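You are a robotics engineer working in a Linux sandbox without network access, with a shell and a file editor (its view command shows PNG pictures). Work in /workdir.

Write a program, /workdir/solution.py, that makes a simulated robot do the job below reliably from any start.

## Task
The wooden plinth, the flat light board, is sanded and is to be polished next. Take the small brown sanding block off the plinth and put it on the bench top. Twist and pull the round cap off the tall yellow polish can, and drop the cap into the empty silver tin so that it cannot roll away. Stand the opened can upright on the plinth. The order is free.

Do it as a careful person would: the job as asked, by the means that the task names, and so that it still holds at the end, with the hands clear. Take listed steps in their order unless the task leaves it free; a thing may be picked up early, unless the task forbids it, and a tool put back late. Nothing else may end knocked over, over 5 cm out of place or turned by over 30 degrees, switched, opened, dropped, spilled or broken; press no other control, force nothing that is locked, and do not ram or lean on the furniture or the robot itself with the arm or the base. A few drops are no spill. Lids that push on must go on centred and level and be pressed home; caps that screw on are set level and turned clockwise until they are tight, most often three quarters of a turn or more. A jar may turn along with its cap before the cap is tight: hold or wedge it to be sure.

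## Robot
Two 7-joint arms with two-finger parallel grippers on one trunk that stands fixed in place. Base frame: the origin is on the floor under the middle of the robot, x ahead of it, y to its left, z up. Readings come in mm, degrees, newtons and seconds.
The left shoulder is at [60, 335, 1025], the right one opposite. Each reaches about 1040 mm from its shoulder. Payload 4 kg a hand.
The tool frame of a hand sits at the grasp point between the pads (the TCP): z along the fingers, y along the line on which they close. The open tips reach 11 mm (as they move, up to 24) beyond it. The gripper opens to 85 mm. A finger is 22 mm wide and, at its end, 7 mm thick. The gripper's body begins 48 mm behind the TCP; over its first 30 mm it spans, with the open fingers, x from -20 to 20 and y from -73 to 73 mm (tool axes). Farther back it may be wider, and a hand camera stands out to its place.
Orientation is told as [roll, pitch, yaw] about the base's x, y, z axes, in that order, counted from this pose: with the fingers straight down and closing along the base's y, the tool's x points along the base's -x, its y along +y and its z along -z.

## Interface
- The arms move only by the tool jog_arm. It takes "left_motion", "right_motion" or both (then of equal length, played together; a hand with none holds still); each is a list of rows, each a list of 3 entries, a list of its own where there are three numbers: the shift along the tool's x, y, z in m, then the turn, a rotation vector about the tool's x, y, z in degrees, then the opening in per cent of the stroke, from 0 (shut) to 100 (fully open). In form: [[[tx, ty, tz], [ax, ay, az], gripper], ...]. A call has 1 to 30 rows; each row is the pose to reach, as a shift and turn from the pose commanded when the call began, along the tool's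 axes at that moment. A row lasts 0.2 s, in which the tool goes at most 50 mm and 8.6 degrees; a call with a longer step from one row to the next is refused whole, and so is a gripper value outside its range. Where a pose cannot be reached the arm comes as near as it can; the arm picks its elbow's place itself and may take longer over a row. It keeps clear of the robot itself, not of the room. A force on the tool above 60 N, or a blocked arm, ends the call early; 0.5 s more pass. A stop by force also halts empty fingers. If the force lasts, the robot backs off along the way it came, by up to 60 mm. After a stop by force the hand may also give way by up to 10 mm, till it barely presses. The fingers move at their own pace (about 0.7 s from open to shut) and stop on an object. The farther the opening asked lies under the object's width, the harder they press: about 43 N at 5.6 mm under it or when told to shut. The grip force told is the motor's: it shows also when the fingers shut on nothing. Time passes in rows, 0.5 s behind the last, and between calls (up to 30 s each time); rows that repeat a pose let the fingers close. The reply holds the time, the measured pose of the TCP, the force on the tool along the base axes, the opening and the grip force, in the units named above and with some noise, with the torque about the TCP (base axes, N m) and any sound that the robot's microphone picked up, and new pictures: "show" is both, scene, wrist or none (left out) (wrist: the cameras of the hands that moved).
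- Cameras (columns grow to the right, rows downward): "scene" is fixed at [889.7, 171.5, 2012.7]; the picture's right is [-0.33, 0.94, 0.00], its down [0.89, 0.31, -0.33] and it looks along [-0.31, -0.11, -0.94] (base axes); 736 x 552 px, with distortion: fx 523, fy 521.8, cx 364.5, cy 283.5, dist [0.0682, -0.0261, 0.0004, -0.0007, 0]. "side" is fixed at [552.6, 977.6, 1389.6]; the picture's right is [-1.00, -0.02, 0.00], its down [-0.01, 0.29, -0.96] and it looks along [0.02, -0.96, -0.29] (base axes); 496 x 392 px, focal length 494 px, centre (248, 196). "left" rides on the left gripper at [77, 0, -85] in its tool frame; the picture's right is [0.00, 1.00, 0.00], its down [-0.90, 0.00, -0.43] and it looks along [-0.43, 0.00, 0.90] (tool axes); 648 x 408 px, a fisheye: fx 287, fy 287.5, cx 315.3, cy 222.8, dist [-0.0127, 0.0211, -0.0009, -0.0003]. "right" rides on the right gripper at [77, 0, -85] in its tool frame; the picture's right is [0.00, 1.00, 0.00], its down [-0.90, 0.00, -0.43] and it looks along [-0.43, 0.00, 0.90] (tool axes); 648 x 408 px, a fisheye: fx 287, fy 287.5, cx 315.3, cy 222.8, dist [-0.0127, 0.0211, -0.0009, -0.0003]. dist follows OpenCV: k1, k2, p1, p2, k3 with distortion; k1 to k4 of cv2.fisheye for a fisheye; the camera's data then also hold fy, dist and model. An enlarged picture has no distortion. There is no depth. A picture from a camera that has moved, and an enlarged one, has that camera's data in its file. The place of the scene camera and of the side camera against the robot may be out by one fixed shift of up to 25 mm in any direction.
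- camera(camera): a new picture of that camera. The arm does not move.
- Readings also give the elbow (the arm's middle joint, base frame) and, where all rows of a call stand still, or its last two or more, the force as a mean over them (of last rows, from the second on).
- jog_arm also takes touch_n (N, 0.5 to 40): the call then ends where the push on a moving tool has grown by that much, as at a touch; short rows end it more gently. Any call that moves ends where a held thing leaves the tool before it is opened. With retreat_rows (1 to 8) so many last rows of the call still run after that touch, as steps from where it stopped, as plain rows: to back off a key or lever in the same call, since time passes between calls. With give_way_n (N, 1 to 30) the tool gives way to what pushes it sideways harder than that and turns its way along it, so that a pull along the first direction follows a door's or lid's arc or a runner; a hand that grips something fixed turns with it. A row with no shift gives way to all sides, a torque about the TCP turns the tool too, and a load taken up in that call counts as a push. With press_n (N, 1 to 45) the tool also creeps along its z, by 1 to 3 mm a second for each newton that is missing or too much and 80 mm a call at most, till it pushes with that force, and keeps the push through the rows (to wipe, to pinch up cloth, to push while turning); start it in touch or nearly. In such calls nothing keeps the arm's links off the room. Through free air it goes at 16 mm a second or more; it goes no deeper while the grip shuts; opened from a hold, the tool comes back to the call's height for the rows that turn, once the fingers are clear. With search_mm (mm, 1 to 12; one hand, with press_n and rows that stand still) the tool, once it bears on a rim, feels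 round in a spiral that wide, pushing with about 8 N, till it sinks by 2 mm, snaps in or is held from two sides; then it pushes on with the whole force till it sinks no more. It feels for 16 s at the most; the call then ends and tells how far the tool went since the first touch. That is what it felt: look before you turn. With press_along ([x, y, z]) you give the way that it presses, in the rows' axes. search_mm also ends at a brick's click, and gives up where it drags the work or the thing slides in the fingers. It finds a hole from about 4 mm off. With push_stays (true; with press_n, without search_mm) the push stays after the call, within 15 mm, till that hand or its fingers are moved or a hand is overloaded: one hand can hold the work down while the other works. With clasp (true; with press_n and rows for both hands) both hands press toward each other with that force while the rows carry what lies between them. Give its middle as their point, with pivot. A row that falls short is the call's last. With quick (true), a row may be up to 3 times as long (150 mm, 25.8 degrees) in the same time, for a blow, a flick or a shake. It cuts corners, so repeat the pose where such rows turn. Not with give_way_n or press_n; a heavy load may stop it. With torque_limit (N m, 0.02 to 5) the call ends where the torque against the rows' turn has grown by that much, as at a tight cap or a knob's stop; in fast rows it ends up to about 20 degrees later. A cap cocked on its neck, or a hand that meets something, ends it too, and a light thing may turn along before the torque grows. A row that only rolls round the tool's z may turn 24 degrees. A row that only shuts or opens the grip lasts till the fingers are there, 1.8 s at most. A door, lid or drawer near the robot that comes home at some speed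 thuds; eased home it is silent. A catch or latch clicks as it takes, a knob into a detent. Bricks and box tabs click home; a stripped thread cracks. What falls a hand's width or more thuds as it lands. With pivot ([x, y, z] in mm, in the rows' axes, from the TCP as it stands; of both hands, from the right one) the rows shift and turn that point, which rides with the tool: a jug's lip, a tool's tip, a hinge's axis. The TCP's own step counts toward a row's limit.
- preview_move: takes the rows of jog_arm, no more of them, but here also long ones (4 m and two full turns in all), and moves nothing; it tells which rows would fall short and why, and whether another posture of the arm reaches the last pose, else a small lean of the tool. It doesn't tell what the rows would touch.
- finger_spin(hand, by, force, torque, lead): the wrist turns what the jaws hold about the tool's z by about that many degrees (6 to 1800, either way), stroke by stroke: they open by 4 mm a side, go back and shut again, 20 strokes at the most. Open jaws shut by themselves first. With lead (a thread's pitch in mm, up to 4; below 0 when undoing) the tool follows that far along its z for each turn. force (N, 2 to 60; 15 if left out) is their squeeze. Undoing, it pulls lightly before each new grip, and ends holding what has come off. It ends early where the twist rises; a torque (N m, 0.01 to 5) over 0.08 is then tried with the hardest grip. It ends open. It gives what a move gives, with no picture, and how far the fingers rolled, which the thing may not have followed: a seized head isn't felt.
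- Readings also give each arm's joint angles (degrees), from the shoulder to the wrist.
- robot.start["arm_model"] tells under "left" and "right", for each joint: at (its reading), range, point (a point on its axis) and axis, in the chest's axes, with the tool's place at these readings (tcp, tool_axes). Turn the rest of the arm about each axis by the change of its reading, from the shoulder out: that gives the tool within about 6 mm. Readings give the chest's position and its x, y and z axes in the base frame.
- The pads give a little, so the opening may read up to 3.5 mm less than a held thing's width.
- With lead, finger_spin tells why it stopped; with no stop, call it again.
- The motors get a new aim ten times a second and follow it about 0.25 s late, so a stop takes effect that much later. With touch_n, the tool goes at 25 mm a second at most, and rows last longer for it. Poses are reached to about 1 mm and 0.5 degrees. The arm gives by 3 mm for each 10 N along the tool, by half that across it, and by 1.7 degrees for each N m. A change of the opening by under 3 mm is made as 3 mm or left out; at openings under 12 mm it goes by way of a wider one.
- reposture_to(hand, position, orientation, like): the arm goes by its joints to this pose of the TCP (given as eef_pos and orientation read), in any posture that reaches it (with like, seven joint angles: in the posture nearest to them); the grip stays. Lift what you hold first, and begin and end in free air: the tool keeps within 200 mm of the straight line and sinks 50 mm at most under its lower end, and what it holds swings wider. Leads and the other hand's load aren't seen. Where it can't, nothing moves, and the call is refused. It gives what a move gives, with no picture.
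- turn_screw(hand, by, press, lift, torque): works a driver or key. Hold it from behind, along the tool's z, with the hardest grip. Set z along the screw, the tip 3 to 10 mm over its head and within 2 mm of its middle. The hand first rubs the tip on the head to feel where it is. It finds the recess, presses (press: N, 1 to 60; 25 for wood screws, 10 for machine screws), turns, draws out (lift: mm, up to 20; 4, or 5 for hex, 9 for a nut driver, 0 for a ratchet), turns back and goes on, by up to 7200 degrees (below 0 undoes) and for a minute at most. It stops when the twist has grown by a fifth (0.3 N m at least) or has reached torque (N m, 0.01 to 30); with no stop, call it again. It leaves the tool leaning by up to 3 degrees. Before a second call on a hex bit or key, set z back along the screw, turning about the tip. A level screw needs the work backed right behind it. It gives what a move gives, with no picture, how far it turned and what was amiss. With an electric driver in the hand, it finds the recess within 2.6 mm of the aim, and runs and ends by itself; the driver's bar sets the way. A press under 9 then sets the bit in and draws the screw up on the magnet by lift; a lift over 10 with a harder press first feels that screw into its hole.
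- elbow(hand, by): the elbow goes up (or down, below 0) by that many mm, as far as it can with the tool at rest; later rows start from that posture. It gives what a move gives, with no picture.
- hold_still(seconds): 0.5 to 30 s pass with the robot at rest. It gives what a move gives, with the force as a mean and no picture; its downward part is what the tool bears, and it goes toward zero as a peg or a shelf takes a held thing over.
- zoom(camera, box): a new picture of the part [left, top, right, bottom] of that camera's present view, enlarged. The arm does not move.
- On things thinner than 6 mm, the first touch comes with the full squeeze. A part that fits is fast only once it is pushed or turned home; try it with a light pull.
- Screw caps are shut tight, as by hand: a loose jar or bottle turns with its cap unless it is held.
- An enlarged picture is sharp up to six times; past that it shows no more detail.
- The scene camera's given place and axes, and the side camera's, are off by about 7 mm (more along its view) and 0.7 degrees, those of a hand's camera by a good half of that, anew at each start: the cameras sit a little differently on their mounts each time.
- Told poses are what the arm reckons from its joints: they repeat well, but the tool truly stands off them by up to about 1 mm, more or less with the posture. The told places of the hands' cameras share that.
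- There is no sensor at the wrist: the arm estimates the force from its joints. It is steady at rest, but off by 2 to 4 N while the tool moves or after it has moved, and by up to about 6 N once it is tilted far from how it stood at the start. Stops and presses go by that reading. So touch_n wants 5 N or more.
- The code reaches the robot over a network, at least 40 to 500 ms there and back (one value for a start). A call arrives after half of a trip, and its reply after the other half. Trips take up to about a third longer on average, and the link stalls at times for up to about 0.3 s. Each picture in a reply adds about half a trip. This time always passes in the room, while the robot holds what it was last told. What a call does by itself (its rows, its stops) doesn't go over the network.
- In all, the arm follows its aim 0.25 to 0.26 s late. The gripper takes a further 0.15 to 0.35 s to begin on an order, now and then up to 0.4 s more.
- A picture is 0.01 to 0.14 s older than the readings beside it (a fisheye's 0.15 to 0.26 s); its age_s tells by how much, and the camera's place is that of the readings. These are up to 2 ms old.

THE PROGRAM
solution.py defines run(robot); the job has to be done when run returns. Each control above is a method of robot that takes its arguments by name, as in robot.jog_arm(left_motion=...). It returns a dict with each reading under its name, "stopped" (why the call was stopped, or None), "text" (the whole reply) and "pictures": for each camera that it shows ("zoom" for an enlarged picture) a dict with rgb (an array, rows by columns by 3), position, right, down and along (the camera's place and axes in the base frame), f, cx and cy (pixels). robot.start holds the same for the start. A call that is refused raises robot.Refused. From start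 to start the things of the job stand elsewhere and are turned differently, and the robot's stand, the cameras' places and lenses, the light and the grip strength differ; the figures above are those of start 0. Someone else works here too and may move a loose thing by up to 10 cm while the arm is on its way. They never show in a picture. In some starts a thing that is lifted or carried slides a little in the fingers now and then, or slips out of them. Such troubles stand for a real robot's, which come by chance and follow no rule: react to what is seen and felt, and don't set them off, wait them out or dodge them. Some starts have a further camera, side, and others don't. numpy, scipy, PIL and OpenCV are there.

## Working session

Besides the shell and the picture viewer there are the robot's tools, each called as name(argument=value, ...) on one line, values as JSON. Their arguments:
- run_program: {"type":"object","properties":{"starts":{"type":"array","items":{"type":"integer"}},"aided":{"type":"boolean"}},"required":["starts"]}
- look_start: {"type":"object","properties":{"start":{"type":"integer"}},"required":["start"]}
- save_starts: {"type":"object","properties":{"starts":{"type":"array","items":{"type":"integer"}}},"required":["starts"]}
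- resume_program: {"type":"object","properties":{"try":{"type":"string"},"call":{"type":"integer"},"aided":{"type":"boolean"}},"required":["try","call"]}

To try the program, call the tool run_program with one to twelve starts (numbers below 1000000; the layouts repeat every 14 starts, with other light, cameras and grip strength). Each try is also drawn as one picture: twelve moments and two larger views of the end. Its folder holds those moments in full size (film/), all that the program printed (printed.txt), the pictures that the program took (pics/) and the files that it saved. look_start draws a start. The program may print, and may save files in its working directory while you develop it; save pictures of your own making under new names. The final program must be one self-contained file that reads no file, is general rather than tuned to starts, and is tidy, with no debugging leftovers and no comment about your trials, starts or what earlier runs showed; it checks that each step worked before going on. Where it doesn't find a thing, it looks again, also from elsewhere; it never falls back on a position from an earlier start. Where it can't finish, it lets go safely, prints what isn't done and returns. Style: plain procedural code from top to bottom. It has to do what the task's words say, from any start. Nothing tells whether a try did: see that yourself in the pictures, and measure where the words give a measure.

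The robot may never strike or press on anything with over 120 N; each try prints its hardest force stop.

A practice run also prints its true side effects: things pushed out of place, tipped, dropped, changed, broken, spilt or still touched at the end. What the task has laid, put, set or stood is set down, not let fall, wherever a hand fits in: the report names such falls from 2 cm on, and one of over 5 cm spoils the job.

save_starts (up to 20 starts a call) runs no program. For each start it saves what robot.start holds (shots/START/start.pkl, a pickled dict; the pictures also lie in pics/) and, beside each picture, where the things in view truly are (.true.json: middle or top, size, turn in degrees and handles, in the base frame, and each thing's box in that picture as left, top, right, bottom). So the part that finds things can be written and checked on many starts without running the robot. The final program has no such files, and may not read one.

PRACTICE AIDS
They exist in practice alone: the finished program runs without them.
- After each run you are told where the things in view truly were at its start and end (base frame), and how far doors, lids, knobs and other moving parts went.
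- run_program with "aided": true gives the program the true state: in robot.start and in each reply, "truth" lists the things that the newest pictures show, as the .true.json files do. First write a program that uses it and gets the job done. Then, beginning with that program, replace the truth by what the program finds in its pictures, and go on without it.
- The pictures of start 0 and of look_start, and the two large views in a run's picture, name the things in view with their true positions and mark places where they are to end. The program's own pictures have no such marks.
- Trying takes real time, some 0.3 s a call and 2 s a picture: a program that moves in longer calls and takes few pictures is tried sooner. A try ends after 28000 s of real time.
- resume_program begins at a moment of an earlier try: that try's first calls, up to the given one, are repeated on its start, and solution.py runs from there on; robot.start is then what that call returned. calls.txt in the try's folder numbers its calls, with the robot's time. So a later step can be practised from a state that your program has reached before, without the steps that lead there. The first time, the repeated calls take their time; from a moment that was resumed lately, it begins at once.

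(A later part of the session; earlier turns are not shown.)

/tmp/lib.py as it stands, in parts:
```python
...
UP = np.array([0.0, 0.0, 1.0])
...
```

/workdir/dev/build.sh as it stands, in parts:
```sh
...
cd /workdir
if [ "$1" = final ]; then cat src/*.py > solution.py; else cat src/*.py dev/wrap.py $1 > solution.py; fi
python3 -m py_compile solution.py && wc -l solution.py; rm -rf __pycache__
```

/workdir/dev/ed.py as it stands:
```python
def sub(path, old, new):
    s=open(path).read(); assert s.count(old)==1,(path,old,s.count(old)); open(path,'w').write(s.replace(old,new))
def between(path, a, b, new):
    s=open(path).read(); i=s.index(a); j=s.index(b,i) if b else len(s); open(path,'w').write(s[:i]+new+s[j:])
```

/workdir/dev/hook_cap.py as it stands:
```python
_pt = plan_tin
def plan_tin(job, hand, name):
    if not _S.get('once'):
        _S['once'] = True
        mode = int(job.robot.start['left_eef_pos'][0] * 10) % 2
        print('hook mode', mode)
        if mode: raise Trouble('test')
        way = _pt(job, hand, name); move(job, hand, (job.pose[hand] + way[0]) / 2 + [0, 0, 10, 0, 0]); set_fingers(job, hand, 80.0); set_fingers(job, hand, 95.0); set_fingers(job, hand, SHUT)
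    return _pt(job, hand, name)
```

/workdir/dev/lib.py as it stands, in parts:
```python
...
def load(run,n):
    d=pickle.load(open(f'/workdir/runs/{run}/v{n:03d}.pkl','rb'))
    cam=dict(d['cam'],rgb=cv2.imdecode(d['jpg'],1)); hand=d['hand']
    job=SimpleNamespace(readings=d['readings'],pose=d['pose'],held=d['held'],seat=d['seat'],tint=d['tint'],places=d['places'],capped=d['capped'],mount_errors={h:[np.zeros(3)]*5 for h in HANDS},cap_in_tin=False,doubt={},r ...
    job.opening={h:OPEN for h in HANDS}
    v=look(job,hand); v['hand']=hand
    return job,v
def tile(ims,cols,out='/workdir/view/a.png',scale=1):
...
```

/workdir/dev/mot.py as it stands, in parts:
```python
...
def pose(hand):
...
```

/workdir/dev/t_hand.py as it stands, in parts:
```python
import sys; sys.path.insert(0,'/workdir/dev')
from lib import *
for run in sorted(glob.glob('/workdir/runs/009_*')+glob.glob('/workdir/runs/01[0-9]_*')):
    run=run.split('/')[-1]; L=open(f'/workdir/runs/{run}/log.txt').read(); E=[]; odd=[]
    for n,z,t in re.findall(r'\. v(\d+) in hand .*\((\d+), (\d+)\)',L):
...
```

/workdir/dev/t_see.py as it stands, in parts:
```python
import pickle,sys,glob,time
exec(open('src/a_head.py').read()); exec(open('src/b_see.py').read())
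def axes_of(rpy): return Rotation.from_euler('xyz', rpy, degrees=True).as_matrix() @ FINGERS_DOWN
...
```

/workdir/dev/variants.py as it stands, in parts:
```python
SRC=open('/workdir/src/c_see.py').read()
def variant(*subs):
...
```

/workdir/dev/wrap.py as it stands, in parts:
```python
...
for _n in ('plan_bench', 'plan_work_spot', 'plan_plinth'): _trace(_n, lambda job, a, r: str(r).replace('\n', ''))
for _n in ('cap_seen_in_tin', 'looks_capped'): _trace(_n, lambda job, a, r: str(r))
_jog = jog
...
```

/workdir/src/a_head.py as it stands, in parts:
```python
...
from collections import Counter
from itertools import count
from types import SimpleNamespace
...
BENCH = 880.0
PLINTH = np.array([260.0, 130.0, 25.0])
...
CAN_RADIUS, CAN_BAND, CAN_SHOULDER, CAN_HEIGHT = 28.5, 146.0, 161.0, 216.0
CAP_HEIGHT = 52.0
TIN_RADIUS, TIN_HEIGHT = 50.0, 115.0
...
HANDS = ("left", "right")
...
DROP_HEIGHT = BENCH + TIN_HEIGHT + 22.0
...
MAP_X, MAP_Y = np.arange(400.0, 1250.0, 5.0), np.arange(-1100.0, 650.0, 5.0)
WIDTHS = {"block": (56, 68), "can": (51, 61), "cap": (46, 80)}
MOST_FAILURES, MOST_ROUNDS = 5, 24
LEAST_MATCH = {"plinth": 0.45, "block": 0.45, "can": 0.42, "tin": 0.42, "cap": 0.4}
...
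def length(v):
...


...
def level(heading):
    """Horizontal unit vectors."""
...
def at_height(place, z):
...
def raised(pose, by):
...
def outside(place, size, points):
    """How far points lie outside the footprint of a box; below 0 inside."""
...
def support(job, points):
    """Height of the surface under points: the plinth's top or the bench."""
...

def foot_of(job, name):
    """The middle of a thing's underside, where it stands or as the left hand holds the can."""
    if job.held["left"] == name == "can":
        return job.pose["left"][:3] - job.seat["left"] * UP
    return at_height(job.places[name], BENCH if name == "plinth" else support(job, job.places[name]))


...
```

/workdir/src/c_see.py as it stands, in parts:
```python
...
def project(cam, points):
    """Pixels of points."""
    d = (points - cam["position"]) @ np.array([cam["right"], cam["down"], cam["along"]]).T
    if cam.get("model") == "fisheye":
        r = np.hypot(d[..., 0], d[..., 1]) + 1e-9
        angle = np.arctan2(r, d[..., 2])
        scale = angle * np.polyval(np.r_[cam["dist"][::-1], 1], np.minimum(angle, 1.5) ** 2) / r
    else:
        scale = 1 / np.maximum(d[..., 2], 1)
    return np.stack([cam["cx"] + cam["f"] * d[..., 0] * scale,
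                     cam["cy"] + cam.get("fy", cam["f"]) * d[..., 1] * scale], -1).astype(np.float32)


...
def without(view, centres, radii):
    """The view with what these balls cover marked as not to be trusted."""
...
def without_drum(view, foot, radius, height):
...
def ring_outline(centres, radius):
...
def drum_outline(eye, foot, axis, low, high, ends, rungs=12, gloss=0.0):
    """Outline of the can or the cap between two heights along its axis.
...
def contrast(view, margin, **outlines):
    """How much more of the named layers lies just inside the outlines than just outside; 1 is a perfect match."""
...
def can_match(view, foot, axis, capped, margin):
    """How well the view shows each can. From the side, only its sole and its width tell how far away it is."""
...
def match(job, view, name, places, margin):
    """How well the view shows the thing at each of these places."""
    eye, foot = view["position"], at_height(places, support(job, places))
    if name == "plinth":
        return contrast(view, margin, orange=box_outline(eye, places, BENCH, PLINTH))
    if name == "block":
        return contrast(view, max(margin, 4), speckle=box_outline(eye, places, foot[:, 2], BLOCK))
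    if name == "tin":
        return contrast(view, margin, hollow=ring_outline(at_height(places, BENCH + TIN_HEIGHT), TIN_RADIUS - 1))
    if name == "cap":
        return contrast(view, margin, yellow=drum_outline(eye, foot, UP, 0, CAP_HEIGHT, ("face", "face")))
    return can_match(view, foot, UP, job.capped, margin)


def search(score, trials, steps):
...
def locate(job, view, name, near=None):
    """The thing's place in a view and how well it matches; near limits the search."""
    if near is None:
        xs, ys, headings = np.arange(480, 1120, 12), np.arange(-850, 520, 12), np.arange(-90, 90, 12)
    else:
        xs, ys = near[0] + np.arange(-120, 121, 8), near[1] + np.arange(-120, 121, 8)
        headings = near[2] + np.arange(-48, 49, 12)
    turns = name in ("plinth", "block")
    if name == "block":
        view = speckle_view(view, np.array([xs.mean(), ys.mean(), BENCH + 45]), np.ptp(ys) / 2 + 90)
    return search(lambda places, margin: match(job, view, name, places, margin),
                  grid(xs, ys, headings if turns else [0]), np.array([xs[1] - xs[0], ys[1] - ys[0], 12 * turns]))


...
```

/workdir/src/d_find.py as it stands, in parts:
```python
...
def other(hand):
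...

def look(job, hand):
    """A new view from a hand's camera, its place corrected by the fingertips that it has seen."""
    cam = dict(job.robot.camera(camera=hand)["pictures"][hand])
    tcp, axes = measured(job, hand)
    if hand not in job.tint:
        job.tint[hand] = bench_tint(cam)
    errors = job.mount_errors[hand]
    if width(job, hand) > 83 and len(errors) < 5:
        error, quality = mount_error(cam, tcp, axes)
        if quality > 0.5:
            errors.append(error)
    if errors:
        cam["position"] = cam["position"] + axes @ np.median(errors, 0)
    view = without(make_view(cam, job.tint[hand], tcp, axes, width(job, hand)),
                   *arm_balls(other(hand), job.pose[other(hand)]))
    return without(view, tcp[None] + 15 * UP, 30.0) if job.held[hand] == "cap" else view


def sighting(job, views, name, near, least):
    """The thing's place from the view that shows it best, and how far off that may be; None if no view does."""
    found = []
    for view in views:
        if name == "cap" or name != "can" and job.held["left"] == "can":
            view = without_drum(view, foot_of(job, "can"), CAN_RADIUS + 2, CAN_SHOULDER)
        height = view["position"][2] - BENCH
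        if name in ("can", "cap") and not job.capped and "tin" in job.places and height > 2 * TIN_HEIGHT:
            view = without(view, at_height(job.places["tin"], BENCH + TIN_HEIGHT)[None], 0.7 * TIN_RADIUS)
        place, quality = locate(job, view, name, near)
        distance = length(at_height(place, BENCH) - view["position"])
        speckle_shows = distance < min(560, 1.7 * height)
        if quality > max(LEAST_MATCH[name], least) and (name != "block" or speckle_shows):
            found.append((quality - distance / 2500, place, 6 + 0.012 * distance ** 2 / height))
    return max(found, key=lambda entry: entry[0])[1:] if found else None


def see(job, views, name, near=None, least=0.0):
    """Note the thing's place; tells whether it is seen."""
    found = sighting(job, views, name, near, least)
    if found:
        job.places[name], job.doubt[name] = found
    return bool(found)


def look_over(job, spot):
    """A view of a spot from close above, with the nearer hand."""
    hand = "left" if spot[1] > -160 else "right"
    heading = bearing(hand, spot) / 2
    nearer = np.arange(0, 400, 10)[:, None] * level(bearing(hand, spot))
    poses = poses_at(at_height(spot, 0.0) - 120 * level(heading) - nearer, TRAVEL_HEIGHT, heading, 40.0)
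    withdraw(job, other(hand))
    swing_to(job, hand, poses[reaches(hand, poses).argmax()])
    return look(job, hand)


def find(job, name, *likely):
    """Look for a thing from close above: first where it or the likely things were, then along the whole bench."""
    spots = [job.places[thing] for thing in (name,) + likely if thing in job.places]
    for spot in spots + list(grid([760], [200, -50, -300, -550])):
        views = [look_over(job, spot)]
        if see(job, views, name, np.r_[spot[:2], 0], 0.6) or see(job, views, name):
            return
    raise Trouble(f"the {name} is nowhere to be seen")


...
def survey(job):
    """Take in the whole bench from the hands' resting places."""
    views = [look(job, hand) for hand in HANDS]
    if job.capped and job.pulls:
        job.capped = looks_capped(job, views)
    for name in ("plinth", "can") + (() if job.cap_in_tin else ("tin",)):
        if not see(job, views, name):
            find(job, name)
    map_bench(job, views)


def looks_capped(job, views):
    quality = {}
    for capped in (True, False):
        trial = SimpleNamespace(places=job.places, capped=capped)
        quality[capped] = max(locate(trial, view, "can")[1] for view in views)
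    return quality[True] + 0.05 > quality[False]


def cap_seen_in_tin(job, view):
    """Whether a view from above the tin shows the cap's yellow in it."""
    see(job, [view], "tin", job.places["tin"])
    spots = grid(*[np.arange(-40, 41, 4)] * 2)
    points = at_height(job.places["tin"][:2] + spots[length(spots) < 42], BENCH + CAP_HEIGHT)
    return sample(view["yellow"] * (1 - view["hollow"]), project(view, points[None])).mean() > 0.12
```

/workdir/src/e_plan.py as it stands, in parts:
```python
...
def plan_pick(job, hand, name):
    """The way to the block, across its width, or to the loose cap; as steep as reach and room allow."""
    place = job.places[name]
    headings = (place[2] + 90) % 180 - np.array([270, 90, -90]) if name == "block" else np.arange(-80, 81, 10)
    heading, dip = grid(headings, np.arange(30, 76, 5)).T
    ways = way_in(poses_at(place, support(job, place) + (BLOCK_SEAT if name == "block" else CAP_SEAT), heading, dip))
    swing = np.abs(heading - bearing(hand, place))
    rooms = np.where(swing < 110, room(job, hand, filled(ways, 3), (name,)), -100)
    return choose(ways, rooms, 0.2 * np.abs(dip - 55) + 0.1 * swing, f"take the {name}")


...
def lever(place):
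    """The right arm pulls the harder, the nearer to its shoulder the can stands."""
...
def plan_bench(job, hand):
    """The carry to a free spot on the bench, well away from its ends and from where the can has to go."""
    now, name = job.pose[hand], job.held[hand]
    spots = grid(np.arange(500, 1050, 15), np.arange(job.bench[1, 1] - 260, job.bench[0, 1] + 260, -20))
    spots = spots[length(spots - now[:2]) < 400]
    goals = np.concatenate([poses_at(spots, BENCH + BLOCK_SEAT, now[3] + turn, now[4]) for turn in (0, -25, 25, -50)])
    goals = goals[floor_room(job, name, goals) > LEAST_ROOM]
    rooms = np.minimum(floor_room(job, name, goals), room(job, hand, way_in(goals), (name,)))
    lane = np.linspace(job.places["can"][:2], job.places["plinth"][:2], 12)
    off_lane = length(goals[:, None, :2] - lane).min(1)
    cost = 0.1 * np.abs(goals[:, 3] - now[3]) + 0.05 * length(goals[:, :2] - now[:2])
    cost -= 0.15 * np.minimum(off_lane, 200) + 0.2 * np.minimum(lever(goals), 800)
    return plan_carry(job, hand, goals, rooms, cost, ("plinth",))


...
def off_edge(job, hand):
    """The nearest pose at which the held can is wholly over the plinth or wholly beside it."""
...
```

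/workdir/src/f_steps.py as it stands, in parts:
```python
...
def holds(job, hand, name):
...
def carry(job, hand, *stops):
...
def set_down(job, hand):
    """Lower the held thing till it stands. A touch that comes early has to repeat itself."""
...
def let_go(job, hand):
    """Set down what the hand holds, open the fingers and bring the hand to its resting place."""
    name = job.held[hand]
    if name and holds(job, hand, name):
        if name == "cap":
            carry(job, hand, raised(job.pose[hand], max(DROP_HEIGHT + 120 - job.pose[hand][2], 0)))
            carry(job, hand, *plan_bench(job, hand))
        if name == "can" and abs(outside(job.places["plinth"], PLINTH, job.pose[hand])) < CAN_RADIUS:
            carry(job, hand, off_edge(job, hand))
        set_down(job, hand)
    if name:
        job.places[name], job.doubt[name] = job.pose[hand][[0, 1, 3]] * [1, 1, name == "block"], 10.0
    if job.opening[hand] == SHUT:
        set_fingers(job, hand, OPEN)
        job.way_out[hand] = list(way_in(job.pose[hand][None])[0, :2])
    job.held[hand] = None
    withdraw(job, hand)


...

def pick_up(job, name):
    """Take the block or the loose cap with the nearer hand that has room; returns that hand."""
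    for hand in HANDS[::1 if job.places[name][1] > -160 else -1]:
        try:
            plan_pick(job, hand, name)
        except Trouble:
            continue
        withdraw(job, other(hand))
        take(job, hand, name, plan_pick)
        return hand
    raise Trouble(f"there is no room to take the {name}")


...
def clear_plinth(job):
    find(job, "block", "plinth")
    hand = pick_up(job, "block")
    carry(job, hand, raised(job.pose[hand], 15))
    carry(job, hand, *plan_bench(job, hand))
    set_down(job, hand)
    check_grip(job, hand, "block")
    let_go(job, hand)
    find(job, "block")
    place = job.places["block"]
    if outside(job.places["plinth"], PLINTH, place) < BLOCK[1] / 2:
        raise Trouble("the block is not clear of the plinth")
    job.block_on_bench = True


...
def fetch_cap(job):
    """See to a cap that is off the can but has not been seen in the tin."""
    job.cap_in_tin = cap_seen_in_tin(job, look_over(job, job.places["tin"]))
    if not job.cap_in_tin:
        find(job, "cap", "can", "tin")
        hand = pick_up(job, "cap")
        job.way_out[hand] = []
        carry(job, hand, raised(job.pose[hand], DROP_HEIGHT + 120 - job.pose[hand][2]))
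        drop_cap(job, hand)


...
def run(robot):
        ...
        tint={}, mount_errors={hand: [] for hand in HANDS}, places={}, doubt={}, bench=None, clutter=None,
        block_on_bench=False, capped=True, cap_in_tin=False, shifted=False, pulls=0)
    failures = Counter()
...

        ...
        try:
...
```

```bash
cd /workdir && for s in 33 35; do awk '/^> fetch_cap/{c++} c==1' runs/012_start$s/log.txt | grep -E "^ *(jog|swing|\. v[0-9]+. cap)" | sed -E 's/ n [0-9]+ err.*//; s/ q \[.*//' | uniq | cut -c1-100 | head -16; done
```

```text
  swing r [ 549.2 -477.1 1200.    -7.2   40. ]
    swing r [ 443.  -450.2 1200.    -7.3   40. ]
    . v36r cap [ 602.1 -449.4    0. ] q 0.00 err [ -88.9 -163.4    0. ]
    . v36r cap [ 693.6 -283.     0. ] q 0.90 err [2.6 3.  0. ]
    swing r [ 607.6 -283.  1200.     0.    55. ]
    . v37l cap [ 698.6 -307.     0. ] q 0.85 err [  7.6 -21.    0. ]
    . v38r cap [ 693.2 -286.     0. ] q 0.59 err [2.2 0.  0. ]
    jog r [ 621.5 -286.  1010.4    0.    55. ]
    . v39l cap [ 699.2 -305.5    0. ] q 0.79 err [  8.2 -19.5   0. ]
    . v40r cap [ 692.7 -287.4    0. ] q 0.77 err [ 1.7 -1.4  0. ]
    . v40r cap [ 692.6 -287.     0. ] q 0.81 err [ 1.6 -1.   0. ]
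    jog r [ 635.3 -287.   989.9    0.    55. ]
    . v41l cap [ 698.6 -306.     0. ] q 0.55 err [  7.6 -20.    0. ]
    . v42r cap [ 691.7 -287.4    0. ] q 0.68 err [ 0.7 -1.4  0. ]
    . v42r cap [ 692.1 -287.4    0. ] q 0.70 err [ 1.1 -1.4  0. ]
    jog r [ 651.9 -287.4  965.3    0.    55. ]
  swing r [ 540.9 -272.6 1200.     3.3   40. ]
    swing r [ 410. -440. 1320.   12.   45.]
    swing l [ 519.5  191.7 1200.    -7.7   40. ]
    . v36l cap [639.5 174.1   0. ] q 0.88 err [3.5 1.1 0. ]
    swing l [ 554.8  159.1 1200.    10.    55. ]
    . v37l cap [639.  174.6   0. ] q 0.83 err [3.  1.6 0. ]
    . v38r cap [638.5 173.5   0. ] q 0.92 err [2.5 0.5 0. ]
    . v37l cap [639.  174.6   0. ] q 0.83 err [3.  1.6 0. ]
    jog l [ 568.4  162.1 1010.4   10.    55. ]
    . v39l cap [637.6 173.5   0. ] q 0.89 err [1.6 0.5 0. ]
    . v40r cap [638. 173.   0.] q 0.90 err [ 2. -0.  0.]
    . v39l cap [637.6 173.1   0. ] q 0.90 err [1.6 0.1 0. ]
    jog l [581.1 163.2 989.9  10.   55. ]
    . v41l cap [637.6 173.1   0. ] q 0.86 err [1.6 0.1 0. ]
    . v42r cap [637.6 173.6   0. ] q 0.92 err [1.6 0.6 0. ]
    . v41l cap [637.5 173.1   0. ] q 0.85 err [1.5 0.1 0. ]
```

```bash
cd /workdir && python3 - <<'E'
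import sys; sys.path.insert(0,'dev')
from ed import *
sub('src/c_see.py','''    if name == "cap":
        return contrast(view, margin, yellow=drum_outline(eye, foot, UP, 0, CAP_HEIGHT, ("face", "face")))
''','''    if name == "cap":
        axis = level(places[:, 2]) if job.cap_lies else UP
        foot += job.cap_lies * (CAN_RADIUS * UP - CAP_HEIGHT / 2 * axis)
        return contrast(view, margin, yellow=drum_outline(eye, foot, axis, 0, CAP_HEIGHT, ("face", "face")))
''')
sub('src/c_see.py','''        headings = near[2] + np.arange(-48, 49, 12)
    turns = name in ("plinth", "block")
''','''        headings = near[2] + (np.arange(-84, 85, 12) if name == "cap" else np.arange(-48, 49, 12))
    turns = name in ("plinth", "block") or name == "cap" and job.cap_lies
''')
sub('dev/lib.py','cap_in_tin=False,','cap_in_tin=False,cap_lies=False,')
E
cat > dev/t_cap2.py <<'E'
import sys; sys.path.insert(0,'/workdir/dev')
from lib import *
ims=[]
for run in sorted(glob.glob('/workdir/runs/012_*')):
    run=run.split('/')[-1]; L=open(f'/workdir/runs/{run}/log.txt').read(); seen=[]
    for n,h in sorted({(int(a),b) for a,b in re.findall(r'\. v(\d+)([lr]) cap',L)}):
        d=pickle.load(open(f'/workdir/runs/{run}/v{n:03d}.pkl','rb'))
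        if 'cap' not in d['shown'] or d['held'][d['hand']]: continue
        W=d['W']['cap']; t=np.r_[W['centre'][:2],0]; key=np.r_[d['cam']['position'],t]
        if any(length(key-k)<15 for k in seen) or length(at_height(t,BENCH)-key[:3])>520 or W['tilt']<45 and len(seen)>4: continue
        seen.append(key); job,v=load(run,n); r=[]
        for lies in (False,True):
            job.cap_lies=lies; r.append(locate(job,v,'cap',t))
        p=r[1][0]; im=v['rgb'].copy(); ax=level(p[2:]); foot=at_height(p[None],support(job,p))+CAN_RADIUS*UP-26*ax
        c=project(v,at_height(t,BENCH+28)).astype(int); s=int(287*60/length(at_height(t,BENCH+28)-key[:3]))
        big=cv2.resize(cv2.getRectSubPix(im,(2*s,2*s),(float(c[0]),float(c[1]))),(150,150),interpolation=cv2.INTER_CUBIC)
        e=(project(v,np.vstack([foot,foot+52*ax]))-c)*75/s+75; cv2.line(big,tuple(e[0].astype(int)),tuple(e[1].astype(int)),(255,0,0))
        cv2.putText(big,f'{run[-2:]}:{n} t{W["tilt"]}',(2,12),0,0.4,(255,255,255)); cv2.putText(big,f'{r[0][1]:.2f} {r[1][1]:.2f} {p[2]:.0f} {length(p[:2]-t[:2]):.0f}',(2,145),0,0.4,(255,255,255)); ims.append(big)
tile(ims[:54],9)
E
python3 dev/t_cap2.py
```

```text
(no output)
```

View /workdir/view/a.png

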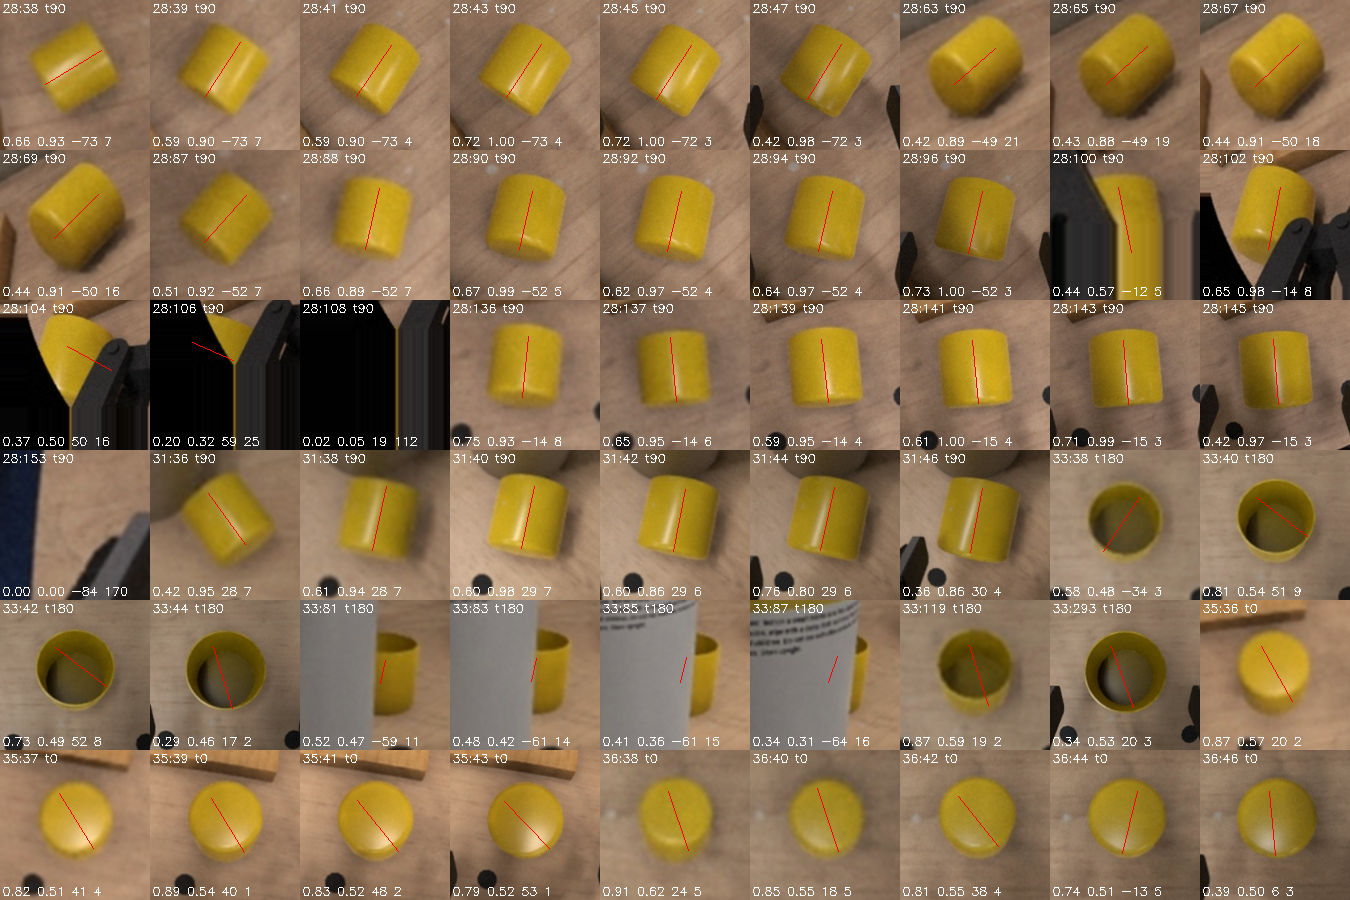

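```bash
cd /workdir && python3 - <<'E'
import sys; sys.path.insert(0,'dev')
from ed import *
between('src/c_see.py','''    if name == "cap":
        axis =''','    return can_match(view, foot, UP','''    if name == "cap" and job.cap_lies:
        axis = level(places[:, 2])
        end = foot + CAN_RADIUS * UP - CAP_HEIGHT / 2 * axis
        return contrast(view, margin, yellow=drum_outline(eye, end, axis, 0, CAP_HEIGHT, ("face", "face")))
    if name == "cap":
        return np.maximum(contrast(view, margin, yellow=drum_outline(eye, foot, UP, 0, CAP_HEIGHT, ("face", "face"))),
                          0.85 * contrast(view, margin, yellow=ring_outline(foot + CAP_HEIGHT * UP, CAN_RADIUS - 2)))
''')
sub('src/c_see.py','''    turns = name in ("plinth", "block") or name == "cap" and job.cap_lies
''','''    turns = has_heading(job, name)
''')
sub('src/a_head.py','''def foot_of(''','''def has_heading(job, name):
    return name in ("plinth", "block") or name == "cap" and job.cap_lies


def foot_of(''')
sub('src/a_head.py','"cap": (46, 80)','"cap": (48, 61)')
sub('src/a_head.py','from itertools','from contextlib import suppress\nfrom itertools')
between('src/d_find.py','def sighting(','def see(','''def undisturbed(job, view, name):
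    """The view without what hides the thing or could be taken for it: the can, and the cap in the tin."""
    if name == "cap" or name != "can" and job.held["left"] == "can":
        view = without_drum(view, foot_of(job, "can"), CAN_RADIUS + 2, CAN_SHOULDER)
    looks_in = "tin" in job.places and view["position"][2] > BENCH + 2 * TIN_HEIGHT
    if name in ("can", "cap") and not job.capped and looks_in:
        view = without(view, at_height(job.places["tin"], BENCH + TIN_HEIGHT)[None], 0.7 * TIN_RADIUS)
    return view


def sighting(job, views, name, near, least):
    """The thing's place from the view that shows it best, and how far off that may be; None if no view does."""
    found = []
    for view in views:
        place, quality = locate(job, undisturbed(job, view, name), name, near)
        distance, height = length(at_height(place, BENCH) - view["position"]), view["position"][2] - BENCH
        speckle_shows = distance < min(560, 1.7 * height)
        if quality > max(LEAST_MATCH[name], least) and (name != "block" or speckle_shows):
            found.append((quality - distance / 2500, place, 6 + 0.012 * distance ** 2 / height))
    return max(found, key=lambda entry: entry[0])[1:] if found else None


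def evidence(job, views, name, state):
    """How much better the views show the thing if that state of the job is true than if it is false."""
    trials = [SimpleNamespace(**{**vars(job), state: value}) for value in (True, False)]
    true, false = [max(locate(trial, undisturbed(trial, view, name), name, job.places[name])[1] for view in views)
                   for trial in trials]
    return true - false


''')
between('src/d_find.py','def looks_capped','def cap_seen_in_tin','')
sub('src/d_find.py','job.capped = looks_capped(job, views)','job.capped = evidence(job, views, "can", "capped") > -0.05')
sub('src/d_find.py','''or see(job, views, name):
            return
''','''or see(job, views, name):
            return views
''')
sub('src/e_plan.py','''    """The way to the block, across its width, or to the loose cap; as steep as reach and room allow."""
    place = job.places[name]
    headings = (place[2] + 90) % 180 - np.array([270, 90, -90]) if name == "block" else np.arange(-80, 81, 10)
''','''    """The way to take the block or the loose cap across its width, as steeply as reach and room allow."""
    place = job.places[name]
    headings = (place[2] + 90) % 180 - np.array([270, 90, -90]) if has_heading(job, name) else np.arange(-80, 81, 10)
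''')
sub('src/e_plan.py','''    """The carry to a free spot on the bench, well away from its ends and from where the can has to go."""''','''    """The carry to a free spot on the bench, off its ends and the can's way; for the cap, one near the tin."""''')
sub('src/e_plan.py','''    cost -= 0.15 * np.minimum(off_lane, 200) + 0.2 * np.minimum(lever(goals), 800)
''','''    cost -= 0.15 * np.minimum(off_lane, 200)
    cost += 0.2 * (length(goals[:, :2] - job.places["tin"][:2]) if name == "cap" else -np.minimum(lever(goals), 800))
''')
between('src/f_steps.py','''    if name and holds(job, hand, name):
        if name == "cap":''','''    if name:
        job.places''','''    with suppress(Trouble):
        if name == "cap" and holds(job, hand, name):
            carry(job, hand, raised(job.pose[hand], max(DROP_HEIGHT + 120 - job.pose[hand][2], 0)))
            carry(job, hand, *plan_bench(job, hand))
        if name == "can" and abs(outside(job.places["plinth"], PLINTH, job.pose[hand])) < CAN_RADIUS:
            carry(job, hand, off_edge(job, hand))
    if name and holds(job, hand, name):
        set_down(job, hand)
''')
sub('src/f_steps.py','''[1, 1, name == "block"], 10.0''','''[1, 1, has_heading(job, name)], 10.0''')
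sub('src/f_steps.py','''def pick_up(job, name):
    """Take the block or the loose cap with the nearer hand that has room; returns that hand."""
    for hand in HANDS[::1 if job.places[name][1] > -160 else -1]:''','''def pick_up(job, name, goal):
    """Take the block or the loose cap, if there is room with the hand that is nearer the goal; returns the hand."""
    for hand in (nearer_hand(goal), other(nearer_hand(goal))):''')
sub('src/f_steps.py','pick_up(job, "block")','pick_up(job, "block", job.places["block"])')
sub('src/f_steps.py','''        find(job, "cap", "can", "tin")
        hand = pick_up(job, "cap")
''','''        views = find(job, "cap", "can", "tin")
        job.cap_lies = evidence(job, views, "cap", "cap_lies") > 0
        see(job, views, "cap", job.places["cap"])
        hand = pick_up(job, "cap", job.places["tin"])
''')
sub('src/f_steps.py','cap_in_tin=False, shifted','cap_lies=True, cap_in_tin=False, shifted')
sub('src/d_find.py','''    hand = "left" if spot[1] > -160 else "right"
''','''    hand = nearer_hand(spot)
''')
sub('src/d_find.py','''def look(job, hand):''','''def nearer_hand(place):
    """The left hand has the larger share of the bench, as the things of the job stand more on the right."""
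    return "left" if place[1] > -160 else "right"


def look(job, hand):''')
sub('dev/wrap.py',"'looks_capped'","'evidence'")
sub('dev/hook_cap.py',"% 2\n","% 4 == 3\n")
E
dev/build.sh dev/hook_cap.py
```

```text
1198 solution.py
```

run_program(starts=[28,33,35,29,30,34,38], aided=true)

```text
start 28: the program ran to its end; ended at 301 s after 211 calls; force stops 0; side effects: none; picture: runs/013_start28/film.png
truly, at the start (base frame, mm): small sanding block middle [820.0, 110.0, 920.0], turned 180.0 degrees; side bench top top [838.0, -370.0, 880.0], turned -90.0 degrees; furniture polish can middle [568.0, -172.0, 977.0], turned 99.0 degrees; lid middle [568.0, -172.0, 1070.0], turned 99.0 degrees; quench tin middle [850.0, -258.0, 937.0], turned 132.0 degrees; wooden plinth middle [820.0, 110.0, 892.0], turned 180.0 degrees; vice screw bar middle [458.0, 370.0, 926.0], turned to -0.0 degrees (shut 0.0, open 200.0); vice jaw middle [533.0, 370.0, 950.0], slid to -0.0 (shut 0.0, open 80.0)
truly, at the end (base frame, mm): small sanding block middle [782.0, 246.0, 895.0], turned -155.0 degrees; side bench top top [838.0, -370.0, 880.0], turned -90.0 degrees; furniture polish can middle [833.0, 112.0, 1002.0], turned 135.0 degrees; lid middle [848.0, -266.0, 910.0], turned 162.0 degrees; quench tin middle [850.0, -258.0, 937.0], turned 132.0 degrees; wooden plinth middle [820.0, 110.0, 892.0], turned 180.0 degrees; vice jaw middle [533.0, 370.0, 950.0], slid to -0.0 (shut 0.0, open 80.0); vice screw bar middle [458.0, 370.0, 926.0], turned to -0.0 degrees (shut 0.0, open 200.0)
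truly, parts that move: vice screw bar turns from 0 (shut) to 200 (open) degrees: -0 at the start, -0 to -0 on the way, -0 at the end; vice jaw slides from 0 (shut) to 80 (open) mm: -0 at the start, -0 to -0 on the way, -0 at the end; left side bench drawer slides from 0 (shut) to 385 (open) mm: 0 at the start, 0 to 0 on the way, 0 at the end; bench grinder switch turns from -7 (shut) to 7 (open) degrees: -7 at the start, -7 to -7 on the way, -7 at the end
hook mode True
open_can: test
Done: the block is on the bench top
Done: the cap is off the can
Done: the cap is in the tin
Done: the can stands on the plinth

start 33: the program ran to its end; ended at 546 s after 292 calls; force stops 0; side effects: none; picture: runs/013_start33/film.png
truly, at the start (base frame, mm): small sanding block middle [870.0, -34.0, 920.0], turned 180.0 degrees; side bench top top [888.0, -320.0, 880.0], turned -90.0 degrees; furniture polish can middle [609.0, -110.0, 977.0], turned 13.0 degrees; lid middle [609.0, -110.0, 1070.0], turned 13.0 degrees; quench tin middle [669.0, -494.0, 937.0], turned 61.0 degrees; wooden plinth middle [870.0, -34.0, 892.0], turned 180.0 degrees
truly, at the end (base frame, mm): small sanding block middle [742.0, 135.0, 895.0], turned -179.0 degrees; side bench top top [888.0, -320.0, 880.0], turned -90.0 degrees; furniture polish can middle [865.0, -35.0, 1002.0], turned 38.0 degrees; lid middle [210.0, -60.0, 72.0], turned 174.0 degrees; quench tin middle [669.0, -494.0, 937.0], turned 61.0 degrees; wooden plinth middle [870.0, -34.0, 892.0], turned 180.0 degrees; vice screw bar middle [508.0, 420.0, 926.0], turned to -0.0 degrees (shut 0.0, open 200.0); vice jaw middle [583.0, 420.0, 950.0], slid to -0.0 (shut 0.0, open 80.0)
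truly, parts that move: vice screw bar turns from 0 (shut) to 200 (open) degrees: -0 at the start, -0 to -0 on the way, -0 at the end; vice jaw slides from 0 (shut) to 80 (open) mm: -0 at the start, -0 to -0 on the way, -0 at the end; left side bench drawer slides from 0 (shut) to 385 (open) mm: 0 at the start, 0 to 0 on the way, 0 at the end; bench grinder switch turns from -7 (shut) to 7 (open) degrees: -7 at the start, -7 to -7 on the way, -7 at the end; bench grinder wheels turns from 0 (shut) to 180 (open) degrees: 0 at the start, 0 to 0 on the way, 0 at the end
hook mode False
open_can: the cap is not in the right hand
fetch_cap: the cap is nowhere to be seen
stand_can: the can has slid in the fingers
fetch_cap: the cap is nowhere to be seen
fetch_cap: the cap is nowhere to be seen
fetch_cap: the cap is nowhere to be seen
fetch_cap: the cap is nowhere to be seen
Done: the block is on the bench top
Done: the cap is off the can
NOT done: the cap is in the tin
Done: the can stands on the plinth

start 35: the program ran to its end; ended at 364 s after 233 calls; force stops 0; side effects: none; picture: runs/013_start35/film.png
truly, at the start (base frame, mm): small sanding block middle [820.0, 202.0, 920.0], turned 180.0 degrees; side bench top top [838.0, -370.0, 880.0], turned -90.0 degrees; furniture polish can middle [659.0, -119.0, 977.0], turned 110.0 degrees; lid middle [659.0, -119.0, 1070.0], turned 110.0 degrees; quench tin middle [661.0, -267.0, 937.0], turned 36.0 degrees; wooden plinth middle [820.0, 202.0, 892.0], turned 180.0 degrees; vice screw bar middle [458.0, 370.0, 926.0], turned to -0.0 degrees (shut 0.0, open 200.0); vice jaw middle [533.0, 370.0, 950.0], slid to -0.0 (shut 0.0, open 80.0); water jug middle [678.0, -458.0, 985.0], turned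 -150.0 degrees
truly, at the end (base frame, mm): small sanding block middle [766.0, 36.0, 895.0], turned 155.0 degrees; side bench top top [838.0, -370.0, 880.0], turned -90.0 degrees; furniture polish can middle [823.0, 202.0, 1002.0], turned 180.0 degrees; lid middle [673.0, -264.0, 910.0], turned 155.0 degrees; quench tin middle [661.0, -267.0, 937.0], turned 36.0 degrees; wooden plinth middle [820.0, 202.0, 892.0], turned 180.0 degrees; vice jaw middle [533.0, 370.0, 950.0], slid to -0.0 (shut 0.0, open 80.0); vice screw bar middle [458.0, 370.0, 926.0], turned to -0.0 degrees (shut 0.0, open 200.0); water jug middle [678.0, -458.0, 985.0], turned -150.0 degrees
truly, parts that move: vice screw bar turns from 0 (shut) to 200 (open) degrees: -0 at the start, -0 to -0 on the way, -0 at the end; vice jaw slides from 0 (shut) to 80 (open) mm: -0 at the start, -0 to -0 on the way, -0 at the end; bench grinder switch turns from -7 (shut) to 7 (open) degrees: -7 at the start, -7 to -7 on the way, -7 at the end
hook mode True
open_can: test
Done: the block is on the bench top
Done: the cap is off the can
Done: the cap is in the tin
Done: the can stands on the plinth

start 29: the program ran to its end; ended at 386 s after 284 calls; force stops 0; side effects: none; picture: runs/013_start29/film.png
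truly, at the start (base frame, mm): small sanding block middle [820.0, 231.0, 920.0], turned -180.0 degrees; side bench top top [838.0, -320.0, 880.0], turned -90.0 degrees; furniture polish can middle [845.0, 106.0, 977.0], turned -114.0 degrees; lid middle [845.0, 106.0, 1070.0], turned -114.0 degrees; quench tin middle [669.0, -223.0, 937.0], turned 178.0 degrees; wooden plinth middle [820.0, 231.0, 892.0], turned -180.0 degrees; vice screw bar middle [458.0, 420.0, 926.0], turned to -0.0 degrees (shut 0.0, open 200.0); vice jaw middle [533.0, 420.0, 950.0], slid to -0.0 (shut 0.0, open 80.0)
truly, at the end (base frame, mm): small sanding block middle [710.0, 76.0, 895.0], turned 180.0 degrees; side bench top top [838.0, -320.0, 880.0], turned -90.0 degrees; furniture polish can middle [823.0, 229.0, 1002.0], turned -90.0 degrees; lid middle [670.0, -218.0, 910.0], turned -44.0 degrees; quench tin middle [670.0, -224.0, 937.0], turned 179.0 degrees; wooden plinth middle [820.0, 231.0, 892.0], turned -180.0 degrees; vice jaw middle [533.0, 420.0, 950.0], slid to -0.0 (shut 0.0, open 80.0); vice screw bar middle [458.0, 420.0, 926.0], turned to -0.0 degrees (shut 0.0, open 200.0); water jug middle [678.0, -429.0, 985.0], turned -150.0 degrees
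truly, parts that move: vice screw bar turns from 0 (shut) to 200 (open) degrees: -0 at the start, -0 to -0 on the way, -0 at the end; vice jaw slides from 0 (shut) to 80 (open) mm: -0 at the start, -0 to -0 on the way, -0 at the end; left side bench drawer slides from 0 (shut) to 385 (open) mm: 0 at the start, 0 to 0 on the way, 0 at the end; right side bench drawer slides from 0 (shut) to 385 (open) mm: 0 at the start, 0 to 0 on the way, 0 at the end
hook mode False
open_can: the cap is not in the right hand
fetch_cap: there is no room to take the cap
stand_can: the can has slid in the fingers
fetch_cap: there is no room to take the cap
Done: the block is on the bench top
Done: the cap is off the can
Done: the cap is in the tin
Done: the can stands on the plinth

start 30: the program ran to its end; ended at 541 s after 358 calls; force stops 0; side effects: none; picture: runs/013_start30/film.png
truly, at the start (base frame, mm): small sanding block middle [820.0, -6.0, 920.0], turned 180.0 degrees; side bench top top [838.0, -320.0, 880.0], turned -90.0 degrees; furniture polish can middle [835.0, -230.0, 977.0], turned -74.0 degrees; lid middle [835.0, -230.0, 1070.0], turned -74.0 degrees; quench tin middle [636.0, -491.0, 937.0], turned 14.0 degrees; wooden plinth middle [820.0, -6.0, 892.0], turned 180.0 degrees; vice screw bar middle [458.0, 420.0, 926.0], turned to -0.0 degrees (shut 0.0, open 200.0); vice jaw middle [533.0, 420.0, 950.0], slid to -0.0 (shut 0.0, open 80.0)
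truly, at the end (base frame, mm): small sanding block middle [921.0, 165.0, 895.0], turned 180.0 degrees; side bench top top [838.0, -320.0, 880.0], turned -90.0 degrees; furniture polish can middle [821.0, 1.0, 1002.0], turned -68.0 degrees; lid middle [628.0, -493.0, 910.0], turned -40.0 degrees; quench tin middle [636.0, -491.0, 937.0], turned 14.0 degrees; wooden plinth middle [820.0, -6.0, 892.0], turned 180.0 degrees; vice jaw middle [533.0, 420.0, 950.0], slid to -0.0 (shut 0.0, open 80.0); vice screw bar middle [458.0, 420.0, 926.0], turned to -0.0 degrees (shut 0.0, open 200.0)
truly, parts that move: vice screw bar turns from 0 (shut) to 200 (open) degrees: -0 at the start, -0 to -0 on the way, -0 at the end; vice jaw slides from 0 (shut) to 80 (open) mm: -0 at the start, -0 to -0 on the way, -0 at the end; right side bench drawer slides from 0 (shut) to 385 (open) mm: 0 at the start, 0 to 0 on the way, 0 at the end; bench grinder switch turns from -7 (shut) to 7 (open) degrees: -7 at the start, -7 to -7 on the way, -7 at the end; bench grinder wheels turns from 0 (shut) to 180 (open) degrees: 0 at the start, 0 to 0 on the way, 0 at the end
hook mode False
open_can: the cap is not in the right hand
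fetch_cap: the cap is not to be seen in the tin
stand_can: the can has slid in the fingers
fetch_cap: the cap is not where the right hand goes for it
fetch_cap: there is no room to take the cap
Done: the block is on the bench top
Done: the cap is off the can
Done: the cap is in the tin
Done: the can stands on the plinth

start 34: the program ran to its end; ended at 331 s after 225 calls; force stops 0; side effects: none; picture: runs/013_start34/film.png
truly, at the start (base frame, mm): small sanding block middle [820.0, 105.0, 920.0], turned 180.0 degrees; side bench top top [838.0, -370.0, 880.0], turned -90.0 degrees; furniture polish can middle [659.0, -48.0, 977.0], turned -173.0 degrees; lid middle [659.0, -48.0, 1070.0], turned -173.0 degrees; quench tin middle [771.0, -171.0, 937.0], turned -11.0 degrees; wooden plinth middle [820.0, 105.0, 892.0], turned 180.0 degrees; vice screw bar middle [458.0, 370.0, 926.0], turned to -0.0 degrees (shut 0.0, open 200.0); vice jaw middle [533.0, 370.0, 950.0], slid to -0.0 (shut 0.0, open 80.0)
truly, at the end (base frame, mm): small sanding block middle [604.0, 193.0, 895.0], turned -155.0 degrees; side bench top top [838.0, -370.0, 880.0], turned -90.0 degrees; furniture polish can middle [808.0, 102.0, 1002.0], turned -151.0 degrees; lid middle [779.0, -167.0, 910.0], turned -106.0 degrees; quench tin middle [771.0, -171.0, 937.0], turned -11.0 degrees; wooden plinth middle [820.0, 105.0, 892.0], turned 180.0 degrees; vice jaw middle [533.0, 370.0, 950.0], slid to -0.0 (shut 0.0, open 80.0); vice screw bar middle [458.0, 370.0, 926.0], turned to -0.0 degrees (shut 0.0, open 200.0)
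truly, parts that move: vice screw bar turns from 0 (shut) to 200 (open) degrees: -0 at the start, -0 to -0 on the way, -0 at the end; vice jaw slides from 0 (shut) to 80 (open) mm: -0 at the start, -0 to -0 on the way, -0 at the end; bench grinder switch turns from -7 (shut) to 7 (open) degrees: -7 at the start, -7 to -7 on the way, -7 at the end; bench grinder wheels turns from 0 (shut) to 180 (open) degrees: 0 at the start, 0 to 0 on the way, 0 at the end
hook mode False
open_can: the cap is not in the right hand
Done: the block is on the bench top
Done: the cap is off the can
Done: the cap is in the tin
Done: the can stands on the plinth

start 38: the program ran to its end; ended at 346 s after 209 calls; force stops 0; side effects: none; picture: runs/013_start38/film.png
truly, at the start (base frame, mm): small sanding block middle [820.0, 2.0, 920.0], turned 180.0 degrees; side bench top top [838.0, -370.0, 880.0], turned -90.0 degrees; furniture polish can middle [755.0, -160.0, 977.0], turned -115.0 degrees; lid middle [755.0, -160.0, 1070.0], turned -115.0 degrees; quench tin middle [783.0, -271.0, 937.0], turned -173.0 degrees; wooden plinth middle [820.0, 2.0, 892.0], turned 180.0 degrees; vice screw bar middle [458.0, 370.0, 926.0], turned to -0.0 degrees (shut 0.0, open 200.0); vice jaw middle [533.0, 370.0, 950.0], slid to -0.0 (shut 0.0, open 80.0)
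truly, at the end (base frame, mm): small sanding block middle [890.0, 189.0, 895.0], turned -179.0 degrees; side bench top top [838.0, -370.0, 880.0], turned -90.0 degrees; furniture polish can middle [815.0, 0.0, 1002.0], turned -104.0 degrees; lid middle [697.0, -240.0, 909.0], turned -58.0 degrees; quench tin middle [783.0, -271.0, 937.0], turned -173.0 degrees; wooden plinth middle [820.0, 2.0, 892.0], turned 180.0 degrees; vice jaw middle [533.0, 370.0, 950.0], slid to -0.0 (shut 0.0, open 80.0); vice screw bar middle [458.0, 370.0, 926.0], turned to -0.0 degrees (shut 0.0, open 200.0)
truly, parts that move: vice screw bar turns from 0 (shut) to 200 (open) degrees: -0 at the start, -0 to -0 on the way, -0 at the end; vice jaw slides from 0 (shut) to 80 (open) mm: -0 at the start, -0 to -0 on the way, -0 at the end; left side bench drawer slides from 0 (shut) to 385 (open) mm: 0 at the start, 0 to 0 on the way, 0 at the end
hook mode False
open_can: the cap is not in the right hand
fetch_cap: there is no room to take the cap
fetch_cap: there is no room to take the cap
fetch_cap: there is no room to take the cap
fetch_cap: there is no room to take the cap
fetch_cap: there is no room to take the cap
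Done: the block is on the bench top
Done: the cap is off the can
NOT done: the cap is in the tin
Done: the can stands on the plinth
```

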